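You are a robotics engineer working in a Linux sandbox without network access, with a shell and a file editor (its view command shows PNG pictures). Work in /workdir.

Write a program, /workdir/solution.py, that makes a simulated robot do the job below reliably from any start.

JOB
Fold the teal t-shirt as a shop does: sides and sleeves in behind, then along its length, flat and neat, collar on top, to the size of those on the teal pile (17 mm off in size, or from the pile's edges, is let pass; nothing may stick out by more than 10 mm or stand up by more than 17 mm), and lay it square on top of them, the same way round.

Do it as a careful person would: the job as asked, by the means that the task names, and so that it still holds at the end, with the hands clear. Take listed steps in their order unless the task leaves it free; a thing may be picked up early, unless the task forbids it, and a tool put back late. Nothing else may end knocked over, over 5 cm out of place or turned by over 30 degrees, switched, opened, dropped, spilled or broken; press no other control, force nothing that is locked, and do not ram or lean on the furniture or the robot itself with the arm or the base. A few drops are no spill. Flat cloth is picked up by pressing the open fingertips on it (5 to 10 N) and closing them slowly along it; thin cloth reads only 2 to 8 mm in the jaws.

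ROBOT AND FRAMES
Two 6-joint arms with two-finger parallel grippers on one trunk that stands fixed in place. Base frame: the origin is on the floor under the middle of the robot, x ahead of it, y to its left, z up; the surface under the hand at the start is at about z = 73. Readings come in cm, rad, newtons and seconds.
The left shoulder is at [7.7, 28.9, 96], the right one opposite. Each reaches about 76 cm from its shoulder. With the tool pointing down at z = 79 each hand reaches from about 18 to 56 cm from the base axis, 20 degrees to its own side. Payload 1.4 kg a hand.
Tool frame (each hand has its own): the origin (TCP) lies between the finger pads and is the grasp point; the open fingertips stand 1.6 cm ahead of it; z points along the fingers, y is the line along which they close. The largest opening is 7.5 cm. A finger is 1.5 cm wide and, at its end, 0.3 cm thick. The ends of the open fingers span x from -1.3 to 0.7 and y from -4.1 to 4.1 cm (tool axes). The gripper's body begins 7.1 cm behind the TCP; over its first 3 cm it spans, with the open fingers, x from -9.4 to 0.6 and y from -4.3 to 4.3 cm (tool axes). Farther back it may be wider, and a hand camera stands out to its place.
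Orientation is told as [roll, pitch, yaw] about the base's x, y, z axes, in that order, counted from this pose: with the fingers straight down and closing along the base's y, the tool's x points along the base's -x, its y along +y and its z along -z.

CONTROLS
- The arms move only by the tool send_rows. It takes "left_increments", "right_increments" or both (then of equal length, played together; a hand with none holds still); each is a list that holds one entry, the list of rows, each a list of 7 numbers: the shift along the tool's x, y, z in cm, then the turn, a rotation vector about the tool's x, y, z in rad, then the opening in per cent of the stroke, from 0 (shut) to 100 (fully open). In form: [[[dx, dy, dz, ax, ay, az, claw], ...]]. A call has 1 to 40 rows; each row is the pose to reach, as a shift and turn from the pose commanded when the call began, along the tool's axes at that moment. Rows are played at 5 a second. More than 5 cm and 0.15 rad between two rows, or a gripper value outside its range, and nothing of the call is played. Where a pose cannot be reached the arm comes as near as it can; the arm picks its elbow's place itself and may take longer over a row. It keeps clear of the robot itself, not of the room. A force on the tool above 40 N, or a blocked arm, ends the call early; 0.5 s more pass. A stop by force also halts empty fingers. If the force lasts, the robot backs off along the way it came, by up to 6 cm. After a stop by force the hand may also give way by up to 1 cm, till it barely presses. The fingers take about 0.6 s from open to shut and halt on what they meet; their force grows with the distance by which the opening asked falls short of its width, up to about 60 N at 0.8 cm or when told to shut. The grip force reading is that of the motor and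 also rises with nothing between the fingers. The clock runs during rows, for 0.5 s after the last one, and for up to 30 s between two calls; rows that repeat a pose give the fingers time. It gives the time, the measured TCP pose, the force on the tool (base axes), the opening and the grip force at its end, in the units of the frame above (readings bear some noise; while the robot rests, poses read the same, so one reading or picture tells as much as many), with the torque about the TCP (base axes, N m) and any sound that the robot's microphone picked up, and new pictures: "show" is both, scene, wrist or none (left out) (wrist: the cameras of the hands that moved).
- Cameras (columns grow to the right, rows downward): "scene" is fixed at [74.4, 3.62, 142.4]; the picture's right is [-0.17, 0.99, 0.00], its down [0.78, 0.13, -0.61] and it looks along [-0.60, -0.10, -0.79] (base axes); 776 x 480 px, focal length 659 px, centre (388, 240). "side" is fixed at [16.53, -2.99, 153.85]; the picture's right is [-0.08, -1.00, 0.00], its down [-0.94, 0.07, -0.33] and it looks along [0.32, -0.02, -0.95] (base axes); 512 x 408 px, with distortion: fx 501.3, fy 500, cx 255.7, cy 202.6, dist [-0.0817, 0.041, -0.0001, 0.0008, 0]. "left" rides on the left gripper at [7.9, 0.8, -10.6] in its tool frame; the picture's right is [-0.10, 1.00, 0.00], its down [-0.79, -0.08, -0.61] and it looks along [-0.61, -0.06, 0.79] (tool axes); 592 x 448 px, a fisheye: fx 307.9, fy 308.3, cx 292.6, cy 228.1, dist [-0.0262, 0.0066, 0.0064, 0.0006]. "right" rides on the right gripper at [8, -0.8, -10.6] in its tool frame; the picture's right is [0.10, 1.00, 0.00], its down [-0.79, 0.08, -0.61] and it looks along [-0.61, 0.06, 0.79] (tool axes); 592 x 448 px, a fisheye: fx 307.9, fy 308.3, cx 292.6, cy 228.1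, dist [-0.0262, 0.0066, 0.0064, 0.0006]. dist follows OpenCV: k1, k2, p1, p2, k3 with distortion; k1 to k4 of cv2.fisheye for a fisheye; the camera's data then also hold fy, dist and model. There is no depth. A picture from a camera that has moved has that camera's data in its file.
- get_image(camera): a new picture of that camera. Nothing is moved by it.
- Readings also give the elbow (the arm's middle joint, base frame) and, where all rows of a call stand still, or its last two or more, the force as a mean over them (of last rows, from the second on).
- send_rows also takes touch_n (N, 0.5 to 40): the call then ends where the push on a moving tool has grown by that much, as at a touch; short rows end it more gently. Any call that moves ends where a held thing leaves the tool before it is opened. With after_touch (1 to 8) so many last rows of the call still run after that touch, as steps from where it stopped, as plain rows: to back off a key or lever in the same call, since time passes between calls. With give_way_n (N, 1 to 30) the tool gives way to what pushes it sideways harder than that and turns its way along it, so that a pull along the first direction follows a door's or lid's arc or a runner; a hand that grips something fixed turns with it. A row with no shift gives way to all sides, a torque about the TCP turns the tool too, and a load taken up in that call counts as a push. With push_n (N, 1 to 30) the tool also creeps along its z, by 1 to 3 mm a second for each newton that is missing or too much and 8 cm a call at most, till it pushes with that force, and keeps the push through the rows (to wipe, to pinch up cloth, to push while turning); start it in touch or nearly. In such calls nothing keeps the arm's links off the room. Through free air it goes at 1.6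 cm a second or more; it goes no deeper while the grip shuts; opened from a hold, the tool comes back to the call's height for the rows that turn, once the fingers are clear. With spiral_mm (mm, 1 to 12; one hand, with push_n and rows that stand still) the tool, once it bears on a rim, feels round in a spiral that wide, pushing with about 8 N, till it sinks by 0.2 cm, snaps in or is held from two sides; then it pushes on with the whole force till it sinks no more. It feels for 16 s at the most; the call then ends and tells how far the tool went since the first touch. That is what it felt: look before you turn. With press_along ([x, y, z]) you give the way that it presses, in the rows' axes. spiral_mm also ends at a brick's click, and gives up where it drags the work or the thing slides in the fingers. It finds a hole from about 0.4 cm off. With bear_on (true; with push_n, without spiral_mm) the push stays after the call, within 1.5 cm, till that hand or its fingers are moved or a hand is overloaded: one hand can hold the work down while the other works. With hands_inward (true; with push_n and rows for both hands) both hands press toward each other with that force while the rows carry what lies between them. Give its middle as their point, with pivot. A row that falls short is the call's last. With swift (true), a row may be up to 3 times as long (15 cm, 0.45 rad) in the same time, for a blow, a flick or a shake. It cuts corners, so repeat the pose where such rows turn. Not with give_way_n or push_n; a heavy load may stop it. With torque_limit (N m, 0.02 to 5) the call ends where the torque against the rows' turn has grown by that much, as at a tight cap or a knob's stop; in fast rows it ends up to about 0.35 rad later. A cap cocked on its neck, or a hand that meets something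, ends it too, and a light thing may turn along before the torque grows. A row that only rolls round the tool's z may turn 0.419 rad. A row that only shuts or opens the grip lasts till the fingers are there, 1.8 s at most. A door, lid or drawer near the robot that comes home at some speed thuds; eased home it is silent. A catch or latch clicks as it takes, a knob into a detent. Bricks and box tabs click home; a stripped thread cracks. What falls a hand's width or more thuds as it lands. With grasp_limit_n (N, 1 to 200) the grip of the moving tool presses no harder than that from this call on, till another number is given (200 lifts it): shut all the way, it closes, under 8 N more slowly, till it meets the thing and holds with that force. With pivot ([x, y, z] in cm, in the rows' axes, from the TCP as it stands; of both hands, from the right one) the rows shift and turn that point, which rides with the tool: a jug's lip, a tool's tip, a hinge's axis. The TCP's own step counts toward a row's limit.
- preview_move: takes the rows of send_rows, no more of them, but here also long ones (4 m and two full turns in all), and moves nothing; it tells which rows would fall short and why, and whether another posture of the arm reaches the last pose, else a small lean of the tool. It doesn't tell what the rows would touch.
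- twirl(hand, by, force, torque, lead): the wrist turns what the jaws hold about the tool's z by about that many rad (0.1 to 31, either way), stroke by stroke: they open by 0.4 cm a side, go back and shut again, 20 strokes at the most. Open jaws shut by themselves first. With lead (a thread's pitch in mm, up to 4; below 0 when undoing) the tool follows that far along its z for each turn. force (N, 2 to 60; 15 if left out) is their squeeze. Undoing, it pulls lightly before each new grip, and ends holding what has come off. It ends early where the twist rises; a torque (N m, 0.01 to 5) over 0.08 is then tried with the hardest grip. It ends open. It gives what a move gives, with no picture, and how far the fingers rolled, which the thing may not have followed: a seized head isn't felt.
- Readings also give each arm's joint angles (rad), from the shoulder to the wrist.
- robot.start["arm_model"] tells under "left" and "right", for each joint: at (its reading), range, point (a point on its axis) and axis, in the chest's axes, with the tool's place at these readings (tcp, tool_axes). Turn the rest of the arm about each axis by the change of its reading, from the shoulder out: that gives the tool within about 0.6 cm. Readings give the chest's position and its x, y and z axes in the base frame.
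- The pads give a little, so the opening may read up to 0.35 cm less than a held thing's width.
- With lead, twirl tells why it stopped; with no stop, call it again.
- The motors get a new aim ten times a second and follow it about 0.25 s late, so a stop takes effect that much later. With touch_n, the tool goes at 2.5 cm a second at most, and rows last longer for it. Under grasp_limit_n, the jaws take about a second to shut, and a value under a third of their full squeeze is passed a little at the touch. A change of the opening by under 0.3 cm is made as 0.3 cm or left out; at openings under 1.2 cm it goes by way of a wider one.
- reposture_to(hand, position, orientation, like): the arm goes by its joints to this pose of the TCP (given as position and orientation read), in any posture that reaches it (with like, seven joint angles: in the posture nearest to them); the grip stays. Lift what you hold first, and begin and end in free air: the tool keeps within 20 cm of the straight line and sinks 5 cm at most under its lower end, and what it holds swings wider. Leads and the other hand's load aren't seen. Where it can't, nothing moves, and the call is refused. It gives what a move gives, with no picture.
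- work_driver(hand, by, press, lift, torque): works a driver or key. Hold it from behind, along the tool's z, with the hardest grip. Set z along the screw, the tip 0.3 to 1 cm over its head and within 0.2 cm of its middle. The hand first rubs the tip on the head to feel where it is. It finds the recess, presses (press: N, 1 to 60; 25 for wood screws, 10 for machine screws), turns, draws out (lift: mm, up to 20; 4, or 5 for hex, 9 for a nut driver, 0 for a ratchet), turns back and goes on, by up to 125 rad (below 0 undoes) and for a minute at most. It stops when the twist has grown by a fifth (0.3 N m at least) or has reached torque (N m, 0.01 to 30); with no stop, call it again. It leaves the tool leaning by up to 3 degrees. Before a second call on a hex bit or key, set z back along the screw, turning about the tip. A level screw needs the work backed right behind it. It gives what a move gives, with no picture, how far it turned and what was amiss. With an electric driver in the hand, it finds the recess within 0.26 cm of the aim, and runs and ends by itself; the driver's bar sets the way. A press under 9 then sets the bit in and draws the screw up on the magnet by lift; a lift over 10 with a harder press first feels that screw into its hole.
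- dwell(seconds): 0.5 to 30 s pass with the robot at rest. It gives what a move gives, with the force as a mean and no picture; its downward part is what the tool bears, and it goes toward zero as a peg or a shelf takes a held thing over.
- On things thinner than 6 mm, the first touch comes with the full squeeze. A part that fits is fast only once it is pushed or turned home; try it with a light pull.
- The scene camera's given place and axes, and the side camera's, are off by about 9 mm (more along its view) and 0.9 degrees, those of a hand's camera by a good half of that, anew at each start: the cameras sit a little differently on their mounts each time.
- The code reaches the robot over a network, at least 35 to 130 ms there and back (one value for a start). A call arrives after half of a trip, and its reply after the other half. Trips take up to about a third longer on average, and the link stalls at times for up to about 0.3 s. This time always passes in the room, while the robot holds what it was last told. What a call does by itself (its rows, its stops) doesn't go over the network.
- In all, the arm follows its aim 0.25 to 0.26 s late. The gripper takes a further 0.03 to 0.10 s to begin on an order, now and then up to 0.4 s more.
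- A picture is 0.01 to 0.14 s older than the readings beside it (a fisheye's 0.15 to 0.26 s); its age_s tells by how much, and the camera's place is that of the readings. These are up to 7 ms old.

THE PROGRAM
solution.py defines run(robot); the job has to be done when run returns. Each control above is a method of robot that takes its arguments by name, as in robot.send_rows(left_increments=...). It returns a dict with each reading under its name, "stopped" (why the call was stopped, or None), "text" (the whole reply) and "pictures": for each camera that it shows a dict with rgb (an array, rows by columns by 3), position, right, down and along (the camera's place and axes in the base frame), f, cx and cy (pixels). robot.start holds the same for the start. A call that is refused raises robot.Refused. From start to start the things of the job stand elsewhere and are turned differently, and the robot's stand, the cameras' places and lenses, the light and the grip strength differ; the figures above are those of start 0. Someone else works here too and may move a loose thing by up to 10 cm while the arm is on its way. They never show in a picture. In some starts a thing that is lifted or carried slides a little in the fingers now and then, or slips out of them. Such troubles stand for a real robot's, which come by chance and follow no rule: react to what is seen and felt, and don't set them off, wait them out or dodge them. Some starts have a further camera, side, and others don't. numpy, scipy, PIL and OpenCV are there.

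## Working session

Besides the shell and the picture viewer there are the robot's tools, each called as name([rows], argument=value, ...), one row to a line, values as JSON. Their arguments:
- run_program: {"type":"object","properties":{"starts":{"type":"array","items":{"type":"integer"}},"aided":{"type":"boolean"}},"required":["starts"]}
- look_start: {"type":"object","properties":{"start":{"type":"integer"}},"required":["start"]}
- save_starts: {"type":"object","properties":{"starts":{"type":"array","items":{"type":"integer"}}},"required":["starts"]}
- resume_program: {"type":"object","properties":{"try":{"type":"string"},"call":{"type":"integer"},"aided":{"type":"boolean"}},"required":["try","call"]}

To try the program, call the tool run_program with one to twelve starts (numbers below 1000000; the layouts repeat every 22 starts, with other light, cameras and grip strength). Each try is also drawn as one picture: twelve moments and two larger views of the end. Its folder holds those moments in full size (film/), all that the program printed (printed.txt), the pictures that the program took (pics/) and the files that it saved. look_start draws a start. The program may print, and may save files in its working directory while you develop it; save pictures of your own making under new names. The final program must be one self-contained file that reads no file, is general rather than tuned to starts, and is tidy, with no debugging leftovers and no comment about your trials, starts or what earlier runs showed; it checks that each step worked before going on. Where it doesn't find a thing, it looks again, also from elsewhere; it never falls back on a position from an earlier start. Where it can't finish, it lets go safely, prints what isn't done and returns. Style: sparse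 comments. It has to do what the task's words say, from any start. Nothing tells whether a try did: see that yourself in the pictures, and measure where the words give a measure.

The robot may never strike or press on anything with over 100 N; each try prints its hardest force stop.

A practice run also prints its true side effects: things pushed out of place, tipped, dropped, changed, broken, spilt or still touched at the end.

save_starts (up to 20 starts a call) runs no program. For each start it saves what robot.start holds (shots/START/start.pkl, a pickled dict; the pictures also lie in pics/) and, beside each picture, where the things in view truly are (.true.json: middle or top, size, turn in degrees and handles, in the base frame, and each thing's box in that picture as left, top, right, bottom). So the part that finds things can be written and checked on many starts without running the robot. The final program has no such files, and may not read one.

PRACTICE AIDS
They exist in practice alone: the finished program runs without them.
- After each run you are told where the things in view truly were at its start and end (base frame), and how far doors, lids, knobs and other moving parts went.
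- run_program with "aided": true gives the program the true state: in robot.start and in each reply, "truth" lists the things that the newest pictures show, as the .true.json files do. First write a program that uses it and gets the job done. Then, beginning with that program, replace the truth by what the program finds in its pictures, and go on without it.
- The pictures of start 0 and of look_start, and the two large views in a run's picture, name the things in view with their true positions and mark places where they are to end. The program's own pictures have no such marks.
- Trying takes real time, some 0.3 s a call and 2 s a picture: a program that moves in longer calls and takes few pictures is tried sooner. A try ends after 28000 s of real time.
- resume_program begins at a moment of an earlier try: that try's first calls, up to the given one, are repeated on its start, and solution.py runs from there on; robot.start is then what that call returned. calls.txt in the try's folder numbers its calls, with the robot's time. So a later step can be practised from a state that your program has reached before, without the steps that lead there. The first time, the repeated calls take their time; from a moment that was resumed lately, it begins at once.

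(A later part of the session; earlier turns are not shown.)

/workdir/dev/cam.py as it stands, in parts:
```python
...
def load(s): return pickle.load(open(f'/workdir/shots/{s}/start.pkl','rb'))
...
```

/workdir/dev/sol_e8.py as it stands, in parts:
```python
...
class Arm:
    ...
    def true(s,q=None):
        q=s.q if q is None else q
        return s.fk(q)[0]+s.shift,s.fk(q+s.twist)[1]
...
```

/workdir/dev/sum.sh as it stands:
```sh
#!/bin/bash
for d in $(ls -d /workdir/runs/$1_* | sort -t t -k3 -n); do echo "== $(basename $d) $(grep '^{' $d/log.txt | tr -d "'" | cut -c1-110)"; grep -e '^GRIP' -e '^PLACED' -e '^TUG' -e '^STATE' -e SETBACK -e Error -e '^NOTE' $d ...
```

```bash
cd /workdir; cat dev/off.py; cat dev/t24.py; cat dev/mock2.py; cat dev/pp.py; bash dev/sum.sh 034
```

```text
import sys,os,pickle,re,glob; sys.path[:0]=['/workdir','/workdir/dev']
os.makedirs('/tmp/t10',exist_ok=True); os.chdir('/tmp/t10')
from solution import *
import solution as SOL
SOL.log=lambda *a: None
def runs(prefix):
    return [prefix[:3]+'_'+d.split('start')[1] for d in sorted(glob.glob(f'/workdir/runs/{prefix[:3]}_start{prefix[4:] or "*"}'),key=lambda d:int(d.split('start')[1]))]
def path(run): return f'/workdir/runs/{run[:3]}_start{run[4:]}'
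def calls(run,tag=None):
    return [int(n) for n,t in re.findall(r'^#(\d+) (\S+)',open(path(run)+'/log.txt').read(),re.M) if tag in(None,t) and os.path.exists(path(run)+f'/c{int(n):03d}.pkl')]
def at(run,n): return restore(None,run,n)
def true_pile():
    p=DBG['truth']['folded teal t-shirt']; return Frame((*p['centre'][:2],77.2),rad(p['yaw']+90))
def ortho(view,F,ur,vr,z=0,k=12):
    U,V=np.meshgrid(np.arange(ur[1],ur[0],-1/k),np.arange(vr[1],vr[0],-1/k),indexing='ij'); q=view.project(F(U,V,z)).astype(np.float32)
    im=cv2.remap(view.picture['rgb'],q[...,0],q[...,1],cv2.INTER_CUBIC)[...,::-1]
    return np.clip(im*(170/np.percentile(view.picture['rgb'],90)),0,255).astype(np.uint8).copy(), (lambda u,v:(int((vr[1]-v)*k),int((ur[1]-u)*k)))
def sheet(ims,cols,name='m.png'):
    ims=list(ims)+[ims[0]*0]*(-len(ims)%cols); cv2.imwrite('/workdir/dev/'+name,np.vstack([np.hstack(ims[i:i+cols]) for i in range(0,len(ims),cols)]))
def heights(views,F,ur,vr,zs,k=6,win=4.):
    U,V=np.meshgrid(np.arange(ur[1],ur[0],-1/k),np.arange(vr[1],vr[0],-1/k),indexing='ij'); G=lambda a,s:cv2.GaussianBlur(a,(0,0),s)
    gs=[np.log(v.picture['rgb'].astype(np.float32).sum(2)+10) for v in views]; sc=[]
    for z in zs:
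        o=[]
        for v,g in zip(views,gs):
            q=v.project(F(U,V,z)).astype(np.float32); a=cv2.remap(G(g,0.7),q[...,0],q[...,1],cv2.INTER_LINEAR); a=a-G(a,2.5); o.append(a/np.sqrt(G(a*a,2.5)+2e-5))
        sc.append(sum(G(o[i]*o[j],win) for i in range(len(o)) for j in range(i))/(len(o)*(len(o)-1)/2))
    sc=np.array(sc); from scipy.ndimage import gaussian_filter1d,median_filter
    sc=gaussian_filter1d(sc,1,axis=0); return median_filter(np.array(zs)[sc.argmax(0)],5),sc.max(0)
def colour(Z,C,lo=0,hi=6):
    im=cv2.applyColorMap(np.clip((Z-lo)/(hi-lo)*255,0,255).astype(np.uint8),cv2.COLORMAP_TURBO); im[C<0.2]//=4; return im
exec(open('/workdir/dev/off.py').read())
ims=[]; idx=[int(x) for x in sys.argv[2].split(',')]
for run in sum((runs(r) for r in sys.argv[1].split(',')),[]):
    T=open(path(run)+'/log.txt').read(); tw=[int(n) for n in re.findall(r'^#(\d+) tow',T,re.M)]
    if not tw: continue
    hs=[n for n in calls(run,'hover') if n>tw[-1]]
    for i in idx:
        try: n=hs[i]
        except IndexError: n=hs[-1] if hs else None
        if n is None: continue
        J=at(run,n); t=DBG['truth']['teal t-shirt']; P=true_pile()
        im,f=ortho(J.views[0],P,(-16,16),(-14,14),1.5,int(sys.argv[4]) if len(sys.argv)>4 else 10.7); cv2.putText(im,run+f" #{n} {t['top_z']-77.2:.1f}",(4,14),0,0.5,(0,255,255),1)
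        cv2.rectangle(im,f(11.45,9.45),f(-11.45,-9.45),(0,255,255),1)
        for c in P.local(np.array(t['corners'])): cv2.circle(im,f(*c),3,(0,0,255),-1)
        ims.append(im)
sheet(ims,int(sys.argv[3]))
import sys,os,pickle,importlib,numpy as np
sys.path[:0]=['/workdir','/workdir/dev']
from cam import load,truth
import solution as S
import col
from g1 import C,BOX
class Mock:
    class Refused(Exception): pass
    def __init__(s,n):
        s.start=load(n%22); t,p=truth(n%22); s.start['truth']=[t]+p; s.A={h:S.Arm(h,s.start) for h in S.HANDS}; s.r=dict(s.start); s.r.pop('truth'); s.r['text']=''
        oc=np.array(t['own_corners']); d=np.array(t['neck'])-oc[:2].mean(0); s.F=S.Frame((*oc[:2].mean(0)[:2],73),np.arctan2(d[1],d[0])); s.stage='flat'; s.P=S.Frame((*p[0]['centre'][:2],77.2),S.rad(p[0]['yaw']+90))
    def send_rows(s,swift=False,show=None,**k):
        L={h:[] for h in S.HANDS}; r=dict(s.r); r['stopped']=None; worst=0; el=9
        for h,A in s.A.items():
            if h+'_increments' not in k: continue
            rows=np.array(k[h+'_increments'][0]); assert len(rows)<=40 and rows[:,6].min()>=0 and rows[:,6].max()<=100
            full=np.vstack([np.zeros(7),rows]); m=3 if swift else 1
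            assert np.linalg.norm(np.diff(full[:,:3],axis=0),axis=1).max()<=5*m
            assert max(np.linalg.norm(S.vec(S.mat(x[3:6]).T@S.mat(y[3:6]))) for x,y in zip(full,full[1:]))<=0.15*m
            p0,R0=A.chain(A.aim)[:2]; p0=p0-R0@S.TIP
            for x in rows:
                R=R0@S.mat(x[3:6]); A.aim=A.solve(p0+R0@x[:3]+R@S.TIP,R,A.aim)[0]; L[h].append(col.links(h,A.aim)); el=min(el,A.aim[2])
                d=A.aim-S.SAG-A.q; A.q=A.q+np.sign(d)*np.maximum(abs(d)-S.FRICTION,0)
            p,R=A.chain(A.q)[:2]
            if p[2]<73.1: A.q=A.solve(np.r_[p[:2],73.1],R,A.q)[0]
            q=np.zeros(7); q[S.JOINTS]=A.q; r[h+'_joint angles']=list(q); r[h+'_width']=max(0.3,rows[-1,6]*0.075); n=len(rows)
        L={h:np.array(L[h] or [col.links(h,A.aim)]) for h,A in s.A.items()}; G=col.gap(L['left'],L['right'],C); S.log(f"gap {G.min():.1f} at {G.argmin()}/{len(G)} stand {min(col.stand(l,C,BOX).min() for l in L.values()):.1f}"+(' swift' if swift else '')+f' elbow {np.degrees(el):.0f}')
        r['t']=r['t']+n*0.2+0.6; s.r=r; return r
if __name__=='__main__':
  for n in map(int,sys.argv[2:]):
    d=f'/tmp/mock/x_start{n}'; os.makedirs(d,exist_ok=True); os.chdir(d); importlib.reload(S)
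    if os.path.exists('log.txt'): os.remove('log.txt')
    M=Mock(n)
    class V:
        def __init__(s,p,arm): s.arm=arm; s.agreement=1; s.moved=np.zeros(6)
    S.View=V; S.Shape.fit=lambda s,*a:s; S.misfit=lambda *a:0; S.Arm.adopt=lambda *a:None; S.pickle=type('p',(),dict(dump=lambda *a:None))
    S.find_shirt=lambda *a:S.Outline(M.stage,M.F); S.find_print=lambda v,near,r,t:M.P if t>40 else near; S.lifted_whole=lambda *a:True
    slid=S.Frame.slid
    def wrap(name,after):
        f=getattr(S.Job,name)
        def g(s,*a,**k): r=f(s,*a,**k); after(); return r
        g.__code__=g.__code__.replace(co_name='go'); setattr(S.Job,name,g)
    def sl(s,t): M.T=slid(s,t); return M.T
    S.Frame.slid=sl
    wrap('drag',lambda:setattr(M,'F',M.T)); wrap('fold_side',lambda:setattr(M,'stage',{'flat':'half','half':'strip'}[M.stage]))
    wrap('fold_length',lambda:(setattr(M,'stage','packet'),setattr(M,'F',S.Frame((73.6,M.F.o[1],73),M.F.yaw+np.pi))))
    wrap('draw_near',lambda:setattr(M,'F',S.Frame((19.3,M.F.o[1],73),M.F.yaw)))
    wrap('slide',lambda:M.stage=='packet' and setattr(M,'F',M.P.at(*S.BESIDE).at(-S.CENTRE,0)))
    rows0=S.Arm.rows
    def rows(s,path):
        q=s.q; w=0
        for st in path: q,e=s.solve(st.tip,st.R,q); w=max(w,e)
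        if w>0.3: S.log(f'lean {np.degrees(w/3):.0f}')
        return rows0(s,path)
    S.Arm.rows=rows
    if hasattr(S,'mock_patch'): S.mock_patch(M)
    S.run(M); T=open('log.txt').read().split('\n'); g=''; out=[]; le=''
    for l in T:
        if l.startswith('gap'): g=l
        elif l.startswith('lean'): le+=' '+l
        elif l.startswith('#'):
            w=g.split()
            if sys.argv[1]=='v' or le or float(w[1])<1.5 or float(w[5])<1 or float(w[-1])<33: out.append(l.split(' real')[0]+' '+g+le)
            le=''; last=l
        elif l and not l.startswith('    ') and not l.startswith('{') and not l.startswith('REL'): out.append(l)
    print('==',n,last.split(' real')[0]); print('\n'.join(out))
import sys,pickle,cv2,numpy as np,glob,re
# pp.py cols width runs(013_43,...) tag[:nth]/cam,... [crop]
cols,w=int(sys.argv[1]),int(sys.argv[2]); ims=[]
for run in sys.argv[3].split(','):
  for d in sorted(glob.glob(f'/workdir/runs/{run[:3]}_start{run[4:] or "*"}'),key=lambda d:int(d.split('start')[1])):
    calls=re.findall(r'^#(\d+) (\S+)',open(d+'/log.txt').read(),re.M)
    for spec in sys.argv[4].split(','):
        spec,cams=spec.split('/'); tag,_,nth=spec.partition(':'); ns=[int(tag)] if tag.isdigit() else [int(n) for n,t in calls if t==tag and glob.glob(d+f'/c{int(n):03d}.pkl')]
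        for c in cams:
            c={'l':'left','r':'right','s':'scene','d':'side'}[c]
            try: n=ns[int(nth or -1)]; r=pickle.load(open(d+f'/c{n:03d}.pkl','rb')); i=r['r']['pictures'][c]['rgb'][...,::-1].copy()
            except Exception: ims.append(np.zeros((10,w,3),np.uint8)); continue
            i=np.clip(i*(160/np.percentile(i,90)),0,255).astype(np.uint8)
            if len(sys.argv)>5 and c in('left','right'): x0,y0,x1,y1=map(int,sys.argv[5].split(',')); i=i[y0:y1,x0:x1]
            i=cv2.resize(i,(w,int(w*i.shape[0]/i.shape[1])),interpolation=cv2.INTER_AREA if w<i.shape[1] else cv2.INTER_CUBIC)
            cv2.putText(i,f"{d.split('/')[-1].replace('start','')} #{n} {r['tag']} {c}",(4,14),0,0.45,(0,255,255),1); ims.append(i)
h=max(i.shape[0] for i in ims); out=np.zeros((h*((len(ims)+cols-1)//cols),w*cols,3),np.uint8)
for k,i in enumerate(ims): out[k//cols*h:k//cols*h+i.shape[0],k%cols*w:k%cols*w+w]=i
cv2.imwrite('/workdir/dev/m.png',out)
== 034_start0 {angle: 90, bite: 3.5, high: 6, roll: 30, rise: 0.5, lead: 0.7, iron: 3.0, chunks: [11, 20, 30]}
GRIP [ 11.02 -27.01] -31.2 [-0.91  0.78  0.   -0.05]
PLACED tow [-0.51 -0.5 ] -3.3
STATE tow c [-1.6, -1.4, 1.1] neck [10.1, -2.1, 0.1] hem [[6.7, 1.2, 0.8], [6.7, -5.0, 0.9]] top 3.2 pile [0.2, -0.3] 0.5
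TUG R want [0.48 0.43 0.46] plan [ 0.06 -0.13] 1.2 move [ 0.2  -0.28]
== 034_start25 {angle: 45, bite: 4, high: 6, roll: 14, rise: 0.5, lead: 0.7, iron: 1.0, chunks: [11, 20, 30]}
GRIP [ 10.86 -27.2 ] -32.4 [-0.51  0.09  0.   -0.02]
PLACED tow [-0.87  0.24] -0.5
STATE tow c [-1.6, -0.4, 1.2] neck [9.9, -0.3, 0.1] hem [[7.5, 1.4, 0.9], [6.7, -3.1, 0.8]] top 3.1 pile [0.4, 0.1] 0.2
TUG r want [ 0.87 -0.24  0.06] plan [ 0.56 -0.21] 3.3 move [ 0.91 -0.28]
PLACED r [-0.46  0.14] 3.0
STATE r c [-1.1, -0.5, 1.2] neck [10.1, -0.1, 0.1] hem [[7.7, 1.6, 0.9], [7.1, -2.8, 0.8]] top 3.6 pile [0.4, 0.1] 0.2
TUG L want [ 0.45 -0.08 -0.41] plan [0.11 0.23] -2.1 move [0.36 0.5 ]
== 034_start48 {angle: 45, bite: 5, high: 4.5, roll: 14, rise: 0.5, lead: 0.7, iron: 3.0, chunks: [11, 20, 30]}
GRIP [  9.39 -27.05] -34.2 [-1.25  0.17  0.   -0.04]
PLACED tow [-0.89 -1.14] -4.7
STATE tow c [-1.5, -1.7, 1.0] neck [9.8, -1.8, 0.1] hem [[7.2, -0.8, 0.8], [6.9, -6.4, 0.9]] top 3.1 pile [-0.1, -0.0] -0.4
TUG l want [0.8  1.07 0.65] plan [0.13 0.93] -1.8 move [0.31 0.97]
PLACED l [-0.56 -0.45] -3.1
STATE l c [-1.5, -1.3, 1.0] neck [9.7, -1.4, 0.1] hem [[7.2, -0.7, 0.9], [6.9, -6.3, 0.9]] top 3.0 pile [-0.1, -0.0] -0.4
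TUG R want [0.54 0.39 0.44] plan [ 0.07 -0.15] 1.4 move [ 0.23 -0.32]
== 034_start77 {angle: 45, bite: 5, high: 6, roll: 30, rise: 0.5, lead: 0.7, iron: 1.0, chunks: [11, 20, 30]}
SETBACK Setback('the folded shirt is not beside the pile')
SETBACK Setback('stopped in row 40 (left hand): the force on the tool passed its limit at 40 N (the readings are from after the stop); the commanded pose is now the measured one')
SETBACK Setback('stopped in row 7 (left hand): the force on the tool passed its limit at 40 N (the readings are from after the stop); the commanded pose is now the measured one')
GRIP [  9.58 -27.58] -15.8 [0.1  1.71 0.   0.02]
PLACED tow [-1.66  0.01] -0.3
STATE tow c [-2.3, -1.9, 1.1] neck [7.8, -3.0, 1.6] hem [[7.3, -0.7, 0.6], [7.7, -5.3, 0.9]] top 3.2 pile [-0.6, -0.7] -0.7
TUG r want [ 1.66 -0.01  0.05] plan [ 0.96 -0.35] 5.5 move [ 1.54 -0.47]
STATE wrecked c [-2.0, -1.9, 1.2] neck [7.8, -3.1, 1.6] hem [[7.3, -0.7, 0.6], [7.7, -5.3, 0.9]] top 4.1 pile [-0.6, -0.6] -0.7
== 034_start100 {angle: 90, bite: 3.5, high: 4.5, roll: 30, rise: 0.5, lead: 0.7, iron: 3.0, chunks: [11, 20, 30]}
GRIP [ 11.03 -28.15] -29.7 [0. 0. 0. 0.]
PLACED tow [ 0.41 -0.06] 4.1
STATE tow c [-1.9, -0.5, 1.3] neck [9.9, -0.5, 0.1] hem [[6.4, 1.3, 1.2], [5.8, -2.3, 1.2]] top 3.4 pile [-0.1, 0.6] 6.1
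TUG R want [-0.4   0.21 -0.57] plan [-0.43  0.2 ] -3.9 move [-0.89  0.69]
PLACED R [ 0.06 -0.12] -0.2
STATE R c [-2.3, -0.5, 1.2] neck [9.3, -1.2, 0.1] hem [[6.3, 1.0, 1.4], [5.7, -2.6, 1.3]] top 3.5 pile [-0.1, 0.6] 6.1
TUG L want [-0.06  0.11  0.03] plan [-0.09  0.08] -0.0 move [-0.08  0.09]
== 034_start129 {angle: 0, bite: 4, high: 6, roll: 30, rise: 0.5, lead: 0.7, iron: 1.0, chunks: [11, 20, 30]}
GRIP [ 10.41 -27.2 ] -30.7 [-0.54 -0.03  0.   -0.13]
PLACED tow [-1.01  0.49] 4.4
STATE tow c [-1.3, -0.2, 1.2] neck [9.2, 2.4, 0.1] hem [[7.7, 1.9, 0.9], [7.4, -0.3, 1.3]] top 4.0 pile [0.2, 0.4] 0.3
TUG l want [ 0.98 -0.44 -0.61] plan [0.73 0.27] -4.3 move [1.18 0.36]
SETBACK Setback('the cloth is not in the fingers')
PLACED setback [-0.59  0.13] 4.3
STATE setback c [-1.2, -0.4, 1.2] neck [9.2, 2.4, 0.2] hem [[7.9, 1.8, 1.0], [7.4, -0.4, 1.4]] top 3.3 pile [0.2, 0.4] 0.3
TUG l want [ 0.58 -0.05 -0.59] plan [0.59 0.21] -3.4 move [0.94 0.29]
PLACED l [ 0.04 -0.09] 1.8
STATE l c [-1.0, -0.6, 1.2] neck [9.3, 2.2, 0.1] hem [[8.0, 1.6, 1.0], [7.5, -0.5, 1.4]] top 3.3 pile [0.3, 0.4] 0.3
== 034_start149 {angle: 45, bite: 4, high: 4.5, roll: 14, rise: 0.5, lead: 0.7, iron: 3.0, chunks: [11, 20, 30]}
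GRIP [ 10.86 -27.22] -30.5 [-1.18 -0.23  0.   -0.04]
PLACED tow [-0.21 -0.91] -3.0
STATE tow c [-1.2, -1.5, 1.2] neck [11.0, -1.3, 0.1] hem [[6.6, -0.6, 1.0], [6.1, -4.7, 0.9]] top 3.1 pile [0.5, -0.1] -0.1
TUG l want [0.17 0.83 0.42] plan [-0.15  0.76] -0.1 move [-0.15  0.76]
PLACED l [-0.09  0.21] 0.8
STATE l c [-1.3, -1.2, 1.2] neck [10.8, -0.4, 0.1] hem [[6.6, -0.4, 0.9], [6.1, -4.6, 1.0]] top 3.3 pile [0.5, -0.1] -0.1
TUG R want [ 0.09 -0.19 -0.11] plan [-0.03 -0.07] 0.2 move [-0.01 -0.1 ]
== 034_start175 {angle: 45, bite: 4, high: 6, roll: 30, rise: 0.5, lead: 0.7, iron: 1.0, chunks: [11, 20, 30]}
GRIP [ 10.49 -27.06] -30.4 [-1.35 -0.16  0.   -0.03]
PLACED tow [-0.78 -1.48] -5.5
STATE tow c [-1.7, -2.0, 1.0] neck [10.3, -2.3, 0.5] hem [[6.1, -1.3, 0.9], [6.1, -7.6, 0.9]] top 3.0 pile [-0.0, -0.2] -0.6
TUG l want [0.64 1.38 0.77] plan [-0.05  1.23] -1.1 move [0.06 1.25]
PLACED l [-0.21 -0.76] -3.4
STATE l c [-1.6, -1.9, 1.0] neck [10.4, -1.8, 0.3] hem [[6.1, -1.2, 0.8], [6.1, -7.6, 0.9]] top 3.1 pile [-0.0, -0.2] -0.6
TUG L want [0.17 0.67 0.48] plan [-0.24  0.24] -0.1 move [-0.23  0.25]
== 034_start184 {angle: 45, bite: 5, high: 4.5, roll: 30, rise: 0.5, lead: 0.7, iron: 3.0, chunks: [11, 20, 30]}
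GRIP [ 10.38 -27.84] -34.2 [-1.06  0.16  0.   -0.09]
PLACED tow [-1.47 -0.11] -5.2
STATE tow c [-2.5, -1.2, 1.2] neck [9.0, -1.7, 1.4] hem [[6.1, -1.2, 1.5], [4.1, -4.8, 0.8]] top 3.4 pile [-0.1, 0.3] 0.1
TUG r want [1.46 0.09 0.72] plan [ 1.13 -0.41] 6.5 move [ 1.81 -0.56]
PLACED r [-0.38 -0.57] 0.6
STATE r c [-1.8, -1.5, 1.3] neck [9.6, -1.4, 1.6] hem [[6.4, -0.5, 1.0], [4.9, -4.9, 0.8]] top 3.3 pile [-0.1, 0.3] 0.1
TUG L want [ 0.39  0.59 -0.08] plan [0.13 0.32] -2.8 move [0.46 0.66]
PLACED L [-0.65 -0.61] -2.0
STATE L c [-1.8, -1.5, 1.3] neck [9.7, -1.5, 1.5] hem [[6.4, -0.5, 1.0], [4.9, -5.0, 0.8]] top 3.5 pile [0.0, 0.3] 0.1
== 034_start207 {angle: 45, bite: 3.2, high: 6, roll: 30, rise: 0.5, lead: 0.7, iron: 1.0, chunks: [11, 20, 30]}
GRIP [ 11.05 -27.14] -27.7 [-0.2   0.81  0.   -0.05]
PLACED tow [-0.81 -0.56] -3.4
STATE tow c [-2.6, 0.1, 1.2] neck [9.1, -1.3, 0.1] hem [[6.0, 1.6, 0.9], [5.8, -3.6, 1.4]] top 3.7 pile [0.1, 0.8] -0.3
TUG r want [0.78 0.5  0.47] plan [ 0.55 -0.2 ] 3.2 move [ 0.88 -0.27]
PLACED r [-0.49 -0.36] -1.1
STATE r c [-2.4, 0.2, 1.2] neck [9.3, -1.2, 0.1] hem [[6.0, 1.7, 1.0], [6.0, -3.6, 1.2]] top 3.8 pile [0.1, 0.9] -0.3
TUG L want [0.48 0.33 0.16] plan [0.06 0.12] -1.1 move [0.19 0.27]
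== 034_start235 {angle: 45, bite: 3.2, high: 4.5, roll: 30, rise: 0.5, lead: 0.7, iron: 3.0, chunks: [11, 20, 30]}
GRIP [  9.32 -27.08] -32.6 [-0.98  0.56  0.   -0.08]
PLACED tow [-2.18 -1.46] -7.6
STATE tow c [-3.0, -0.8, 1.2] neck [8.6, -2.3, 0.1] hem [[5.0, -0.8, 1.3], [5.1, -4.8, 1.6]] top 3.5 pile [-0.4, 0.7] -0.6
TUG r want [1.98 1.51 1.05] plan [ 1.28 -0.47] 7.4 move [ 2.06 -0.63]
PLACED r [-1.26 -1.74] -3.3
STATE r c [-2.7, -1.0, 1.2] neck [8.7, -2.1, 0.1] hem [[5.1, -0.7, 1.3], [5.4, -4.9, 1.4]] top 3.5 pile [-0.4, 0.7] -0.6
TUG l want [1.16 1.71 0.47] plan [0.4  1.55] -3.9 move [0.81 1.63]
PLACED l [-0.74 -0.66] -3.6
STATE l c [-2.5, -0.5, 1.1] neck [9.1, -1.2, 0.1] hem [[5.2, -0.7, 1.3], [5.4, -4.8, 1.5]] top 3.5 pile [-0.4, 0.7] -0.6
== 034_start247 {angle: 45, bite: 4, high: 4.5, roll: 30, rise: 0.5, lead: 0.7, iron: 1.0, chunks: [11, 20, 30]}
GRIP [ 10.5  -27.03] -28.6 [-0.92 -0.19  0.   -0.02]
PLACED tow [-0.9  -0.54] -3.1
STATE tow c [-2.0, -0.9, 1.2] neck [10.1, -1.0, 0.1] hem [[5.7, -0.2, 0.9], [5.6, -4.0, 0.9]] top 3.3 pile [-0.0, 0.2] 0.4
TUG r want [0.88 0.5  0.43] plan [ 0.58 -0.21] 3.4 move [ 0.94 -0.29]
PLACED r [-0.32 -1.07] -2.2
STATE r c [-1.8, -1.1, 1.1] neck [10.0, -1.0, 0.1] hem [[5.8, -0.2, 0.9], [5.8, -3.8, 0.9]] top 3.5 pile [-0.0, 0.2] 0.4
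TUG l want [0.28 1.02 0.31] plan [-0.04  0.95] -0.9 move [0.05 0.97]
PLACED l [-0.29 -0.15] -0.5
STATE l c [-1.8, -0.9, 1.1] neck [9.9, -0.4, 0.1] hem [[5.8, -0.2, 0.9], [5.8, -3.8, 0.9]] top 3.4 pile [-0.0, 0.2] 0.4
```

```bash
cd /workdir; python3 dev/t24.py 034 0 4 12; ls runs/034_start25; ls runs/034_start25/film
```

```text
c001.pkl
c002.pkl
c005.pkl
c006.pkl
c012.pkl
c013.pkl
c019.pkl
c023.pkl
c024.pkl
c029.pkl
c032.pkl
c033.pkl
c034.pkl
c035.pkl
c040.pkl
c041.pkl
c046.pkl
c047.pkl
c048.pkl
c049.pkl
c051.pkl
c055.pkl
c058.pkl
calls.txt
film
film.png
log.txt
pics
printed.txt
solution.py
00_0s.png
01_13s.png
02_30s.png
03_47s.png
04_66s.png
05_79s.png
06_94s.png
07_105s.png
08_123s.png
09_146s.png
10_165s.png
11_176s.png
```

View /workdir/dev/m.png

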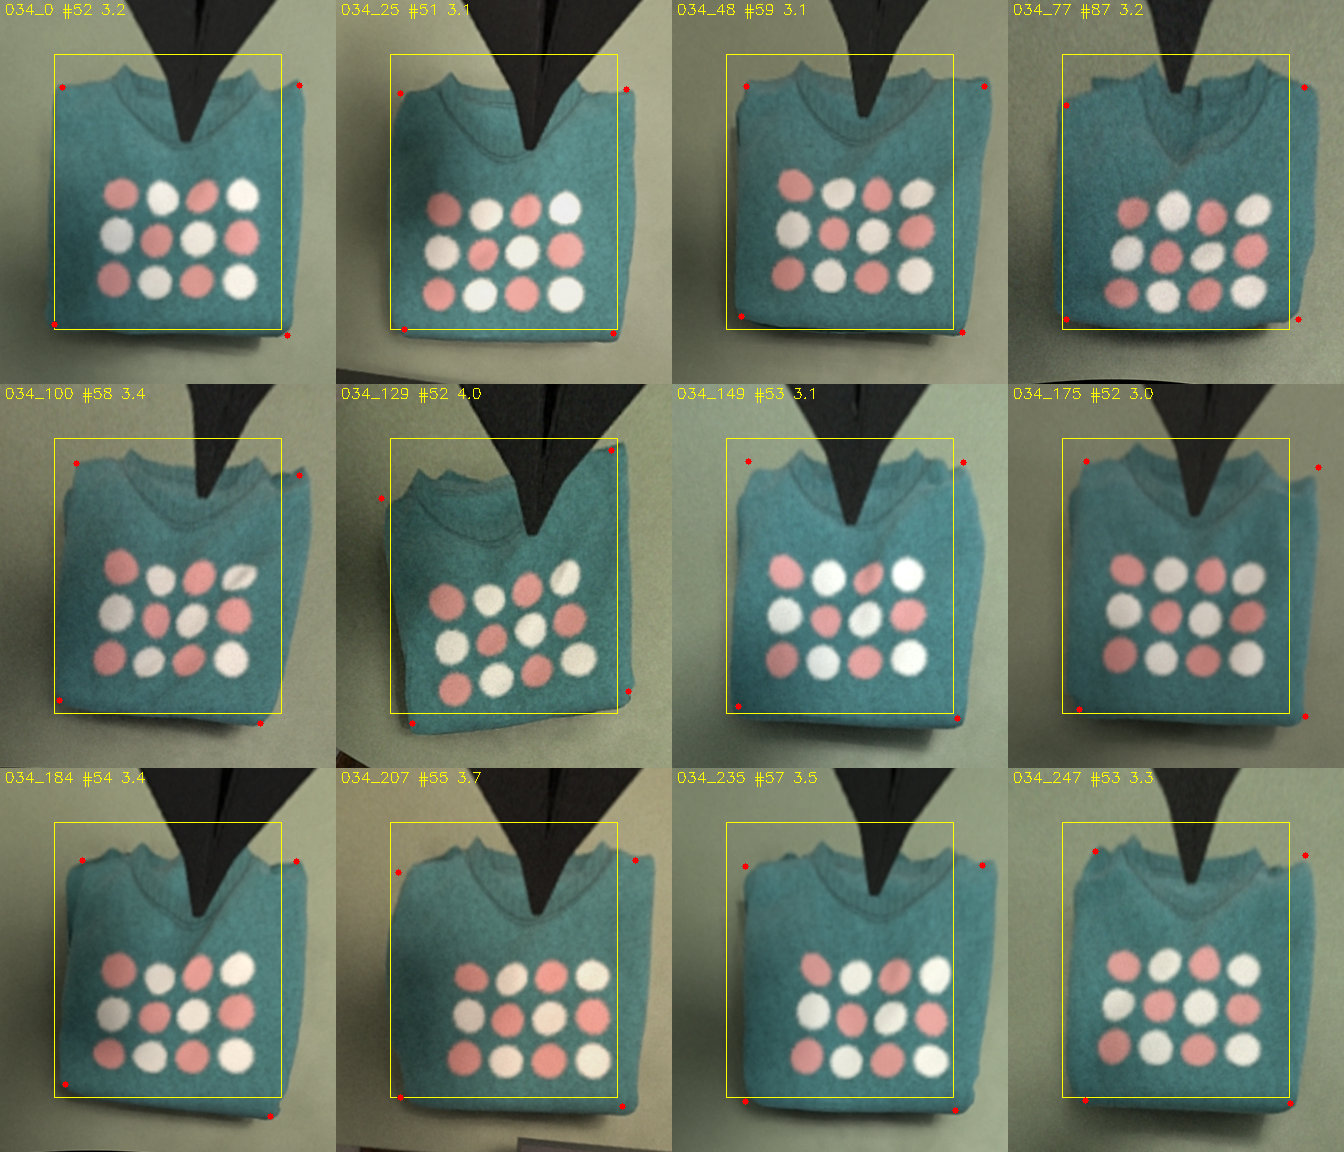

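```bash
cd /workdir; for d in $(ls -d runs/034_* | sort -t t -k3 -n); do echo == $d; grep -A5 -e 'FIT find_shirt strip' $d/log.txt | grep -e ' dv' | head -1;  grep -A5 -e 'FIT look_beside' $d/log.txt | grep -e ' d[uv]' | tail -2; grep '^REL' $d/log.txt | head -1; done; cat dev/t26.py | head -30; python3 - <<'E'
import json,glob
f=sorted(glob.glob('/workdir/shots/0/*.true.json')+glob.glob('/workdir/shots/0/pics/*.true.json'))
print(f); print(json.dumps(json.load(open(f[0])))[:3000])
E
```

```text
== runs/034_start0
      dv [-0.  -0.9 -0.5 -0.6 -0.5 -0.5  0.   0.1  0.   0.  -0.   0.   0.  -0.7 -0.3 -0.2  0.2  0.7]
      du [-0.8 -0.8  0.   0.5 -0.2 -0.   0.   0.   0.   0.1 -0.   0.1  0.   0.6]
      dv [ 0.   0.3  1.3  1.  -0.1 -0.1 -0.   0.   0.   0.   0.  -0.2 -1.3 -1.3]
REL centre [-1.8, -1.1, 1.1] corners [[-11.1, 9.5, 1.4], [-11.9, -9.9, 0.1], [8.9, -11.0, 1.9], [8.7, 8.8, 1.2]] neck [9.9, -1.9, 0.1] hem [[6.6, 1.4, 0.8], [6.5, -4.8, 0.9]] top 3.2
== runs/034_start25
      dv [ 0.  -1.5 -0.7 -0.5 -0.2  0.2  0.  -0.   0.  -0.  -0.  -0.   0.   0.8  0.9  0.7  0.6  0.6]
      du [-0.8 -0.3  0.   0.4 -0.  -0.1 -0.1 -0.1 -0.  -0.   0.   1.8 -0.  -0.3]
      dv [ 0.  -0.2  0.6  0.8 -0.  -0.1  0.1  0.  -0.  -0.   0.1 -0.6 -1.1 -0.2]
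REL centre [-2.0, -0.4, 1.2] corners [[8.2, 8.6, 0.0], [-11.5, 8.3, 1.6], [-11.8, -9.1, 1.3], [8.6, -10.2, 2.2]] neck [9.5, -0.4, 0.1] hem [[7.2, 1.3, 0.9], [6.3, -3.2, 0.8]] top 3.1
== runs/034_start48
      dv [ 0.  -1.2 -0.5 -0.2  0.1  0.3  0.   0.   0.   0.  -0.  -0.1  0.  -0.3  0.4  0.4  0.4  0.5]
      du [-0.6  0.2 -0.   0.3  0.  -0.1 -0.1 -0.  -0.1 -0.1  0.2  1.5 -0.  -0.1]
      dv [ 0.  -0.2  0.2  0.6  0.   0.   0.   0.  -0.1 -0.1  0.  -1.3 -1.5 -0.1]
REL centre [-1.4, -1.7, 1.0] corners [[8.8, 7.8, 1.2], [-10.4, 8.2, 1.7], [-11.7, -10.2, 0.2], [8.8, -12.0, 1.8]] neck [9.9, -1.8, 0.1] hem [[7.3, -0.7, 0.8], [7.1, -6.3, 0.9]] top 3.1
== runs/034_start77
      dv [ 0.  -1.5 -0.9 -0.6 -0.2  0.1  0.   0.   0.   0.  -0.  -0.   0.1 -0.6 -0.1 -0.1  0.6  0.6]
      du [-1.4 -0.5 -0.   0.4  0.1 -0.  -0.  -0.2  0.1 -0.1  0.   1.  -0.   0.9]
      dv [ 0.   0.   0.9  1.5  0.  -0.  -0.   0.   0.  -0.  -0.  -1.5 -2.  -1. ]
REL centre [-1.7, -1.2, 1.1] corners [[7.2, 9.1, 1.2], [-10.6, 9.2, 1.8], [-10.6, -10.2, -0.2], [8.7, -10.7, -0.4]] neck [8.4, -2.3, 1.6] hem [[7.9, 0.1, 0.6], [8.3, -4.5, 0.9]] top 3.2
== runs/034_start100
      dv [ 0.  -1.7 -1.  -0.7 -0.4 -0.2  0.   0.   0.  -0.  -0.  -0.   0.1  0.1  0.4  0.5  0.5  0.4]
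      du [-1.6 -1.3 -0.   0.1  0.1  0.  -0.  -0.1 -0.1 -0.1  0.2  1.  -0.   0.2]
      dv [ 0.  -1.3  0.4  0.4  0.   0.   0.  -0.  -0.  -0.  -0.  -0.7 -1.3 -0.5]
REL centre [-1.9, -1.0, 1.3] corners [[9.4, 7.7, 1.0], [-10.4, 9.1, 1.3], [-12.3, -7.7, 1.6], [8.3, -11.0, 1.2]] neck [9.9, -2.1, 0.1] hem [[6.6, 0.0, 1.2], [5.6, -3.5, 1.2]] top 3.4
== runs/034_start129
      dv [ 0.  -2.1 -0.9 -0.8  0.3  0.8  0.   0.   0.   0.  -0.  -0.1  0.   0.2  0.5  0.6  0.9  1.5]
      du [-0.1  0.1  0.  -0.3  0.  -0.1 -0.1 -0.   0.1  0.   0.  -0.  -0.   1.3]
      dv [ 0.  -1.1 -0.4 -0.1  0.  -0.1  0.   0.   0.  -0.  -0.  -1.  -0.8 -0.2]
REL centre [-1.5, -0.6, 1.2] corners [[6.5, 10.2, 0.4], [-12.3, 7.6, 1.9], [-9.6, -10.3, 1.1], [10.5, -9.0, 2.3]] neck [9.0, 1.9, 0.1] hem [[7.5, 1.4, 0.9], [7.1, -0.8, 1.3]] top 4.0
== runs/034_start149
      dv [ 0.  -2.  -0.9 -0.2  0.1  0.3  0.   0.  -0.   0.  -0.  -0.1  0.   0.5  0.7  0.5  0.9  0.5]
      du [-1.1 -0.3 -0.  -0.  -0.   0.   0.   0.   0.  -0.1  0.1 -0.4  0.  -0.9]
      dv [ 0.   0.5  0.2 -0.2 -0.   0.   0.   0.   0.   0.  -0.1 -0.2 -0.8  0.2]
REL centre [-1.7, -1.4, 1.2] corners [[-10.9, 8.5, 1.0], [-11.9, -9.8, 2.1], [9.4, -10.3, 1.0], [9.5, 7.6, 0.1]] neck [10.5, -1.2, 0.1] hem [[6.1, -0.5, 1.0], [5.6, -4.6, 0.9]] top 3.1
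== runs/034_start175
      dv [ 0.  -1.3 -0.6 -0.3 -0.1  0.1  0.   0.1  0.  -0.  -0.  -0.1  0.  -0.1  0.3  0.3  0.3  0.5]
      du [-1.1 -1.3  0.  -0.5 -0.1  0.   0.   0.  -0.  -0.   0.1  0.   0.   0.1]
      dv [ 0.  -0.   0.9  0.7 -0.1  0.  -0.   0.  -0.   0.  -0.   0.  -0.6 -0.5]
REL centre [-1.7, -1.8, 1.0] corners [[-11.1, 8.0, 0.9], [-11.7, -10.8, 1.2], [9.0, -11.8, 0.7], [9.6, 7.4, 0.8]] neck [10.4, -1.9, 0.5] hem [[6.2, -1.0, 0.9], [6.2, -7.3, 0.9]] top 3.0
== runs/034_start184
      dv [ 0.  -1.8 -1.  -0.6  0.   0.4  0.  -0.  -0.  -0.  -0.  -0.   0.1  0.   0.6  0.6  0.9  0.1]
      du [-1.6 -1.   0.  -0.4 -0.1 -0.  -0.2  0.   0.1  0.   0.2 -0.3  0.  -0.9]
      dv [ 0.  -0.   0.6 -0.2 -0.1  0.   0.   0.  -0.   0.  -0.2  0.1 -0.9  0.2]
REL centre [-2.4, -1.5, 1.2] corners [[8.3, 7.1, 0.5], [-10.4, 8.5, 2.4], [-13.0, -8.6, 1.3], [8.2, -10.7, 0.6]] neck [9.1, -2.0, 1.4] hem [[6.2, -1.5, 1.5], [4.1, -5.1, 0.8]] top 3.4
== runs/034_start207
      dv [-0.  -1.3 -0.6 -0.7 -0.9 -0.6  0.   0.1  0.  -0.  -0.  -0.   0.1 -0.3  0.1  0.1  0.7  0.8]
      du [-1.6 -1.2  0.   0.   0.  -0.  -0.2 -0.1  0.   0.   0.1  0.7  0.  -0.9]
      dv [ 0.  -0.7  1.5  1.1  0.   0.   0.   0.   0.  -0.  -0.1 -1.7 -1.4 -0.7]
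REL centre [-2.7, -0.7, 1.2] corners [[7.3, 8.8, 0.5], [-11.5, 8.6, 0.5], [-12.2, -9.9, 2.0], [8.3, -11.0, 2.0]] neck [9.1, -2.0, 0.1] hem [[5.9, 0.9, 0.9], [5.7, -4.3, 1.4]] top 3.7
== runs/034_start235
      dv [ 0.  -1.3 -0.9 -0.8 -0.5 -0.5  0.   0.   0.   0.  -0.  -0.   0.  -0.7 -0.3  0.1  0.8  1.1]
      du [-0.5 -0.4  0.  -0.5 -0.1 -0.   0.1  0.  -0.1  0.   0.   0.4  0.   0.6]
      dv [ 0.  -0.2  0.8  1.5 -0.1 -0.  -0.  -0.  -0.   0.  -0.  -1.1 -0.7  0.3]
REL centre [-2.6, -1.5, 1.2] corners [[7.8, 7.9, 0.9], [-11.8, 7.8, 1.1], [-12.6, -9.7, 0.2], [7.8, -11.9, 1.7]] neck [9.0, -3.0, 0.1] hem [[5.4, -1.5, 1.3], [5.6, -5.4, 1.6]] top 3.5
== runs/034_start247
      dv [ 0.  -1.5 -0.9 -0.5 -0.1  0.   0.   0.   0.  -0.  -0.  -0.1  0.   0.4  0.8  0.7  0.6  1. ]
      du [-0.7 -0.3  0.  -0.4 -0.  -0.1  0.1  0.   0.1  0.  -0.1  0.   0.  -0.5]
      dv [ 0.   0.3  0.6  0.1 -0.  -0.1 -0.  -0.   0.1  0.   0.1 -0.8 -0.9 -0.3]
REL centre [-2.0, -1.1, 1.2] corners [[-11.7, 7.6, 1.4], [-12.0, -9.5, 2.7], [8.7, -10.8, 1.4], [9.1, 6.7, 0.2]] neck [10.1, -1.3, 0.1] hem [[5.7, -0.5, 0.9], [5.6, -4.2, 0.9]] top 3.3
exec(open('/workdir/dev/off.py').read())
def nums(s): return np.array([float(x) for x in re.findall(r'-?\d+\.?\d*(?:e-?\d+)?',s)])
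for run in sum((runs(r) for r in sys.argv[1].split(',')),[]):
    T=open(path(run)+'/log.txt').read(); fl=calls(run,'fold_length')
    if len(fl)<2: continue
    fits=re.findall(r'FIT (\w+) (\w+) (\[.*?\]) (\S+) cpu.*?du (\[.*?\]).*?dv (\[.*?\])',T,re.S)
    def shape(f):
        o=Outline(f[1],Frame(nums(f[2]),rad(float(f[3])))); o.offset=np.c_[nums(f[4]),nums(f[5])]; return o
    i=max(i for i,f in enumerate(fits) if f[0]=='fold_length'); a,l,p=shape(fits[i-1]),shape(fits[i]),shape(fits[i+1])
    S=a.axis(0,42); L=l.axis(0,15)
    blk=T[T.index(f'#{fl[-1]-1} pinch'):].split('\n')[1:3]; g=[S.local(nums(b)[:3]) for b in blk]
    blk=T[T.index(f'#{fl[-1]+1} fold_length'):].split('\n')[1:3]; e=[nums(b)[:3] for b in blk]
    c=p.frame(*p.corners[[1,-1]].T); skew=np.degrees(np.arctan2(*(c[0]-c[1])[1::-1]))+90
    J=at(run,fl[-1]); t=DBG['truth']['teal t-shirt']; hem=np.array(t['own_corners'][:2])
    A=p.axis(CREASE,42)
    print(run,'S %.1f Sl %.1f Su %.1f L %.1f'%tuple(np.degrees([S.yaw,a.axis(0,15).yaw,a.axis(25,42).yaw,L.yaw])),'grip',g[0].round(1),g[1].round(1),'du %.1f'%(g[0][0]-g[1][0]),'hem v %.1f'%S.local(L(0,0))[1],'| crease yaw %.1f'%skew,'axis %.1f'%((np.degrees(A.yaw))%360-180),'shear %.1f'%(skew-((np.degrees(A.yaw))%360-180)),'w',[round(float(p.edge(u,1)+p.edge(u,-1)),1) for u in (23,32,42)])
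['/workdir/shots/0/pics/000_left.true.json', '/workdir/shots/0/pics/000_right.true.json', '/workdir/shots/0/pics/000_scene.true.json', '/workdir/shots/0/pics/000_side.true.json']
{"time_s": 0.0, "things": [{"name": "teal t-shirt", "centre": [48.6, -5.9, 73.2], "corners": [[28.3, 14.2, 73.2], [23.1, -18.7, 73.2], [56.0, -32.6, 73.3], [63.9, 17.2, 73.3]], "top_z": 73.8, "own_corners": [[23.1, -18.7, 73.2], [28.3, 14.2, 73.2], [63.9, 17.2, 73.3], [56.0, -32.6, 73.3]], "lies_open": 1.0, "neck": [68.6, -9.1, 73.2], "box": [25, 39, 341, 325]}, {"name": "folded teal t-shirt", "centre": [43.7, 36.8, 76.1], "size": [18.9, 22.9, 2.1], "yaw": -108.0, "tilt": 0, "foot_top_z": [75.1, 77.2], "box": [403, 92, 561, 264]}, {"name": "folded teal t-shirt", "centre": [44.3, 35.9, 74.0], "size": [18.9, 22.9, 2.1], "yaw": -111.0, "tilt": 0, "foot_top_z": [72.8, 75.2], "box": [394, 89, 495, 257]}]}
```

```bash
cd /workdir; python3 dev/t26.py 034 | cut -d'|' -f2; cat dev/t18.py; cat dev/t33.py; cat dev/t20.py
```

```text
 crease yaw 0.6 axis 0.6 shear -0.0 w [20.7, 20.9, 20.0]
 crease yaw 1.6 axis 2.3 shear -0.7 w [19.3, 20.5, 19.6]
 crease yaw 6.2 axis 4.1 shear 2.2 w [19.7, 20.5, 20.7]
 crease yaw -7.8 axis -3.4 shear -4.4 w [20.7, 21.5, 20.4]
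 crease yaw -1.3 axis 1.1 shear -2.4 w [18.8, 20.1, 19.8]
 crease yaw 12.0 axis 6.0 shear 6.0 w [18.5, 19.3, 19.9]
 crease yaw 0.1 axis 1.4 shear -1.3 w [19.3, 20.1, 19.0]
 crease yaw 3.3 axis 2.1 shear 1.2 w [19.9, 20.2, 19.3]
 crease yaw -2.5 axis 1.5 shear -4.1 w [18.9, 20.3, 19.6]
 crease yaw 4.4 axis 3.0 shear 1.3 w [19.7, 21.1, 19.7]
 crease yaw 1.7 axis 1.5 shear 0.2 w [19.0, 21.2, 20.2]
 crease yaw -0.9 axis -0.6 shear -0.3 w [18.8, 20.1, 19.2]
exec(open('/workdir/dev/off.py').read())
ims=[]
for run in runs(sys.argv[1]):
    k=calls(run,'fold_length')[-1]; n=min(c for c in calls(run,'go_home') if c>k)
    J=at(run,n); t=DBG['truth']['teal t-shirt']; c=np.array(t['centre']); F=Frame((c[0],c[1],73),0.)
    cc=np.array(t['corners'])[:,:2]; oc=np.array(t['own_corners']); nk=np.array(t['neck'])
    print(run,n,'k',int(run[4:])//22%3,'size',t.get('size'),'sides',np.linalg.norm(cc-np.roll(cc,1,0),axis=1).round(1)[:2],'top',round(t['top_z']-73,1),'neck-hem',(nk-oc[:2].mean(0)).round(1))
    for v in J.views:
        im,f=ortho(v,F,(-16,14),(-13,13),2,11); cv2.putText(im,run+f" #{n} {t['top_z']-73:.1f} k{int(run[4:])//22%3}",(4,14),0,0.5,(0,255,255),1); ims.append(im)
sheet(ims,6)
print(t)
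exec(open('/workdir/dev/off.py').read())
def nums(s): return np.array([float(x) for x in re.findall(r'-?\d+\.?\d*(?:e-?\d+)?',s)])
ims=[]
for run in sum((runs(r) for r in sys.argv[1].split(',')),[]):
  T=open(path(run)+'/log.txt').read()
  for n in calls(run,'scoop')[:1]:
    hs=[k for k in calls(run,'hover') if k<n][-2:]; views=[at(run,k).views[0] for k in hs]; J=at(run,hs[-1])
    p=find_shirt(views,J.pile,['packet']); p.fit(views,(30,15,8,4,3),(0.3,1.)); S=p.middle()
    im,g=ortho(views[0],S,(-15,14),(-13,13),1.5,11); cv2.putText(im,run+f' #{n}',(4,14),0,0.5,(0,255,255),1)
    C=S.local(p.frame(*p.corners.T)); cv2.polylines(im,[np.array([g(*c) for c in C])],True,(0,255,255),1); ims.append(im)
    t=DBG['truth']['teal t-shirt']; print(run,C[1],C[-1],'com',S.local(np.array(t['centre'])),'top',t['top_z'])
sheet(ims,6)
exec(open('/workdir/dev/off.py').read())
ims=[]
for run in runs(sys.argv[1]):
    k=calls(run,'fold_length')[-1]; gs=[c for c in calls(run,'go_home') if c<k]; tops=[]
    for n in gs:
        J=at(run,n); t=DBG['truth']['teal t-shirt']; tops.append(round(t['top_z']-73,1))
    print(run,tops)
    c=np.array(t['centre']); F=Frame((c[0],c[1],73),0.)
    im,f=ortho(J.views[0],F,(-26,23),(-12.5,12.5),1,12); cv2.putText(im,run+f" #{n} {t['top_z']-73:.1f}",(4,14),0,0.5,(0,255,255),1); ims.append(im)
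sheet(ims,6)
```

```bash
cd /workdir; python3 dev/t20.py 034; cp dev/m.png dev/m1.png; python3 dev/t33.py 034
```

```text
034_0 [0.8, 0.8, 2.8, 2.6, 2.6]
034_25 [1.0, 1.0, 2.9, 3.4, 3.4]
034_48 [0.8, 2.0, 0.8, 0.8, 2.8, 2.4, 2.4]
034_77 [0.8, 0.9, 2.2, 2.8, 2.8]
034_100 [0.8, 0.8, 2.7, 2.8, 2.9]
034_129 [0.8, 0.8, 2.9, 3.1, 2.8]
034_149 [0.8, 0.9, 2.1, 2.9, 2.9]
034_175 [0.8, 0.8, 2.3, 2.7, 2.7]
034_184 [0.8, 0.8, 0.8, 2.7, 2.6, 2.6]
034_207 [0.8, 0.8, 0.8, 2.5, 3.1, 3.1]
034_235 [0.8, 0.8, 2.9, 2.6, 2.6]
034_247 [0.8, 0.8, 2.4, 3.0, 3.0]
034_0 [-11.42  10.22] [-10.94 -10.29] com [-1.59 -0.21] top 76.7
034_25 [-11.24   9.53] [-11.4   -9.35] com [-1.81  1.16] top 76.7
034_48 [-10.99   9.61] [-11.17  -9.25] com [-1.43 -0.36] top 76.6
034_77 [-11.1   10.04] [-10.1   -9.88] com [-2.09 -0.15] top 76.4
034_100 [-11.72   8.98] [-10.79  -9.18] com [-1.99 -0.1 ] top 76.7
034_129 [-11.32   8.95] [-10.2   -8.99] com [-1.54  0.27] top 76.8
034_149 [-11.43   9.82] [-11.59  -9.44] com [-1.76 -0.02] top 76.3
034_175 [-11.94   9.64] [-11.08  -9.78] com [-1.7   0.12] top 76.6
034_184 [-11.69   9.44] [-11.5   -9.24] com [-2.6   0.52] top 76.4
034_207 [-11.76   9.17] [-11.7   -9.75] com [-2.6  -0.21] top 77.6
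034_235 [-11.57   9.24] [-10.62  -9.19] com [-1.77 -0.35] top 76.9
034_247 [-11.62   9.76] [-11.41  -9.75] com [-1.86 -0.12] top 76.6
```

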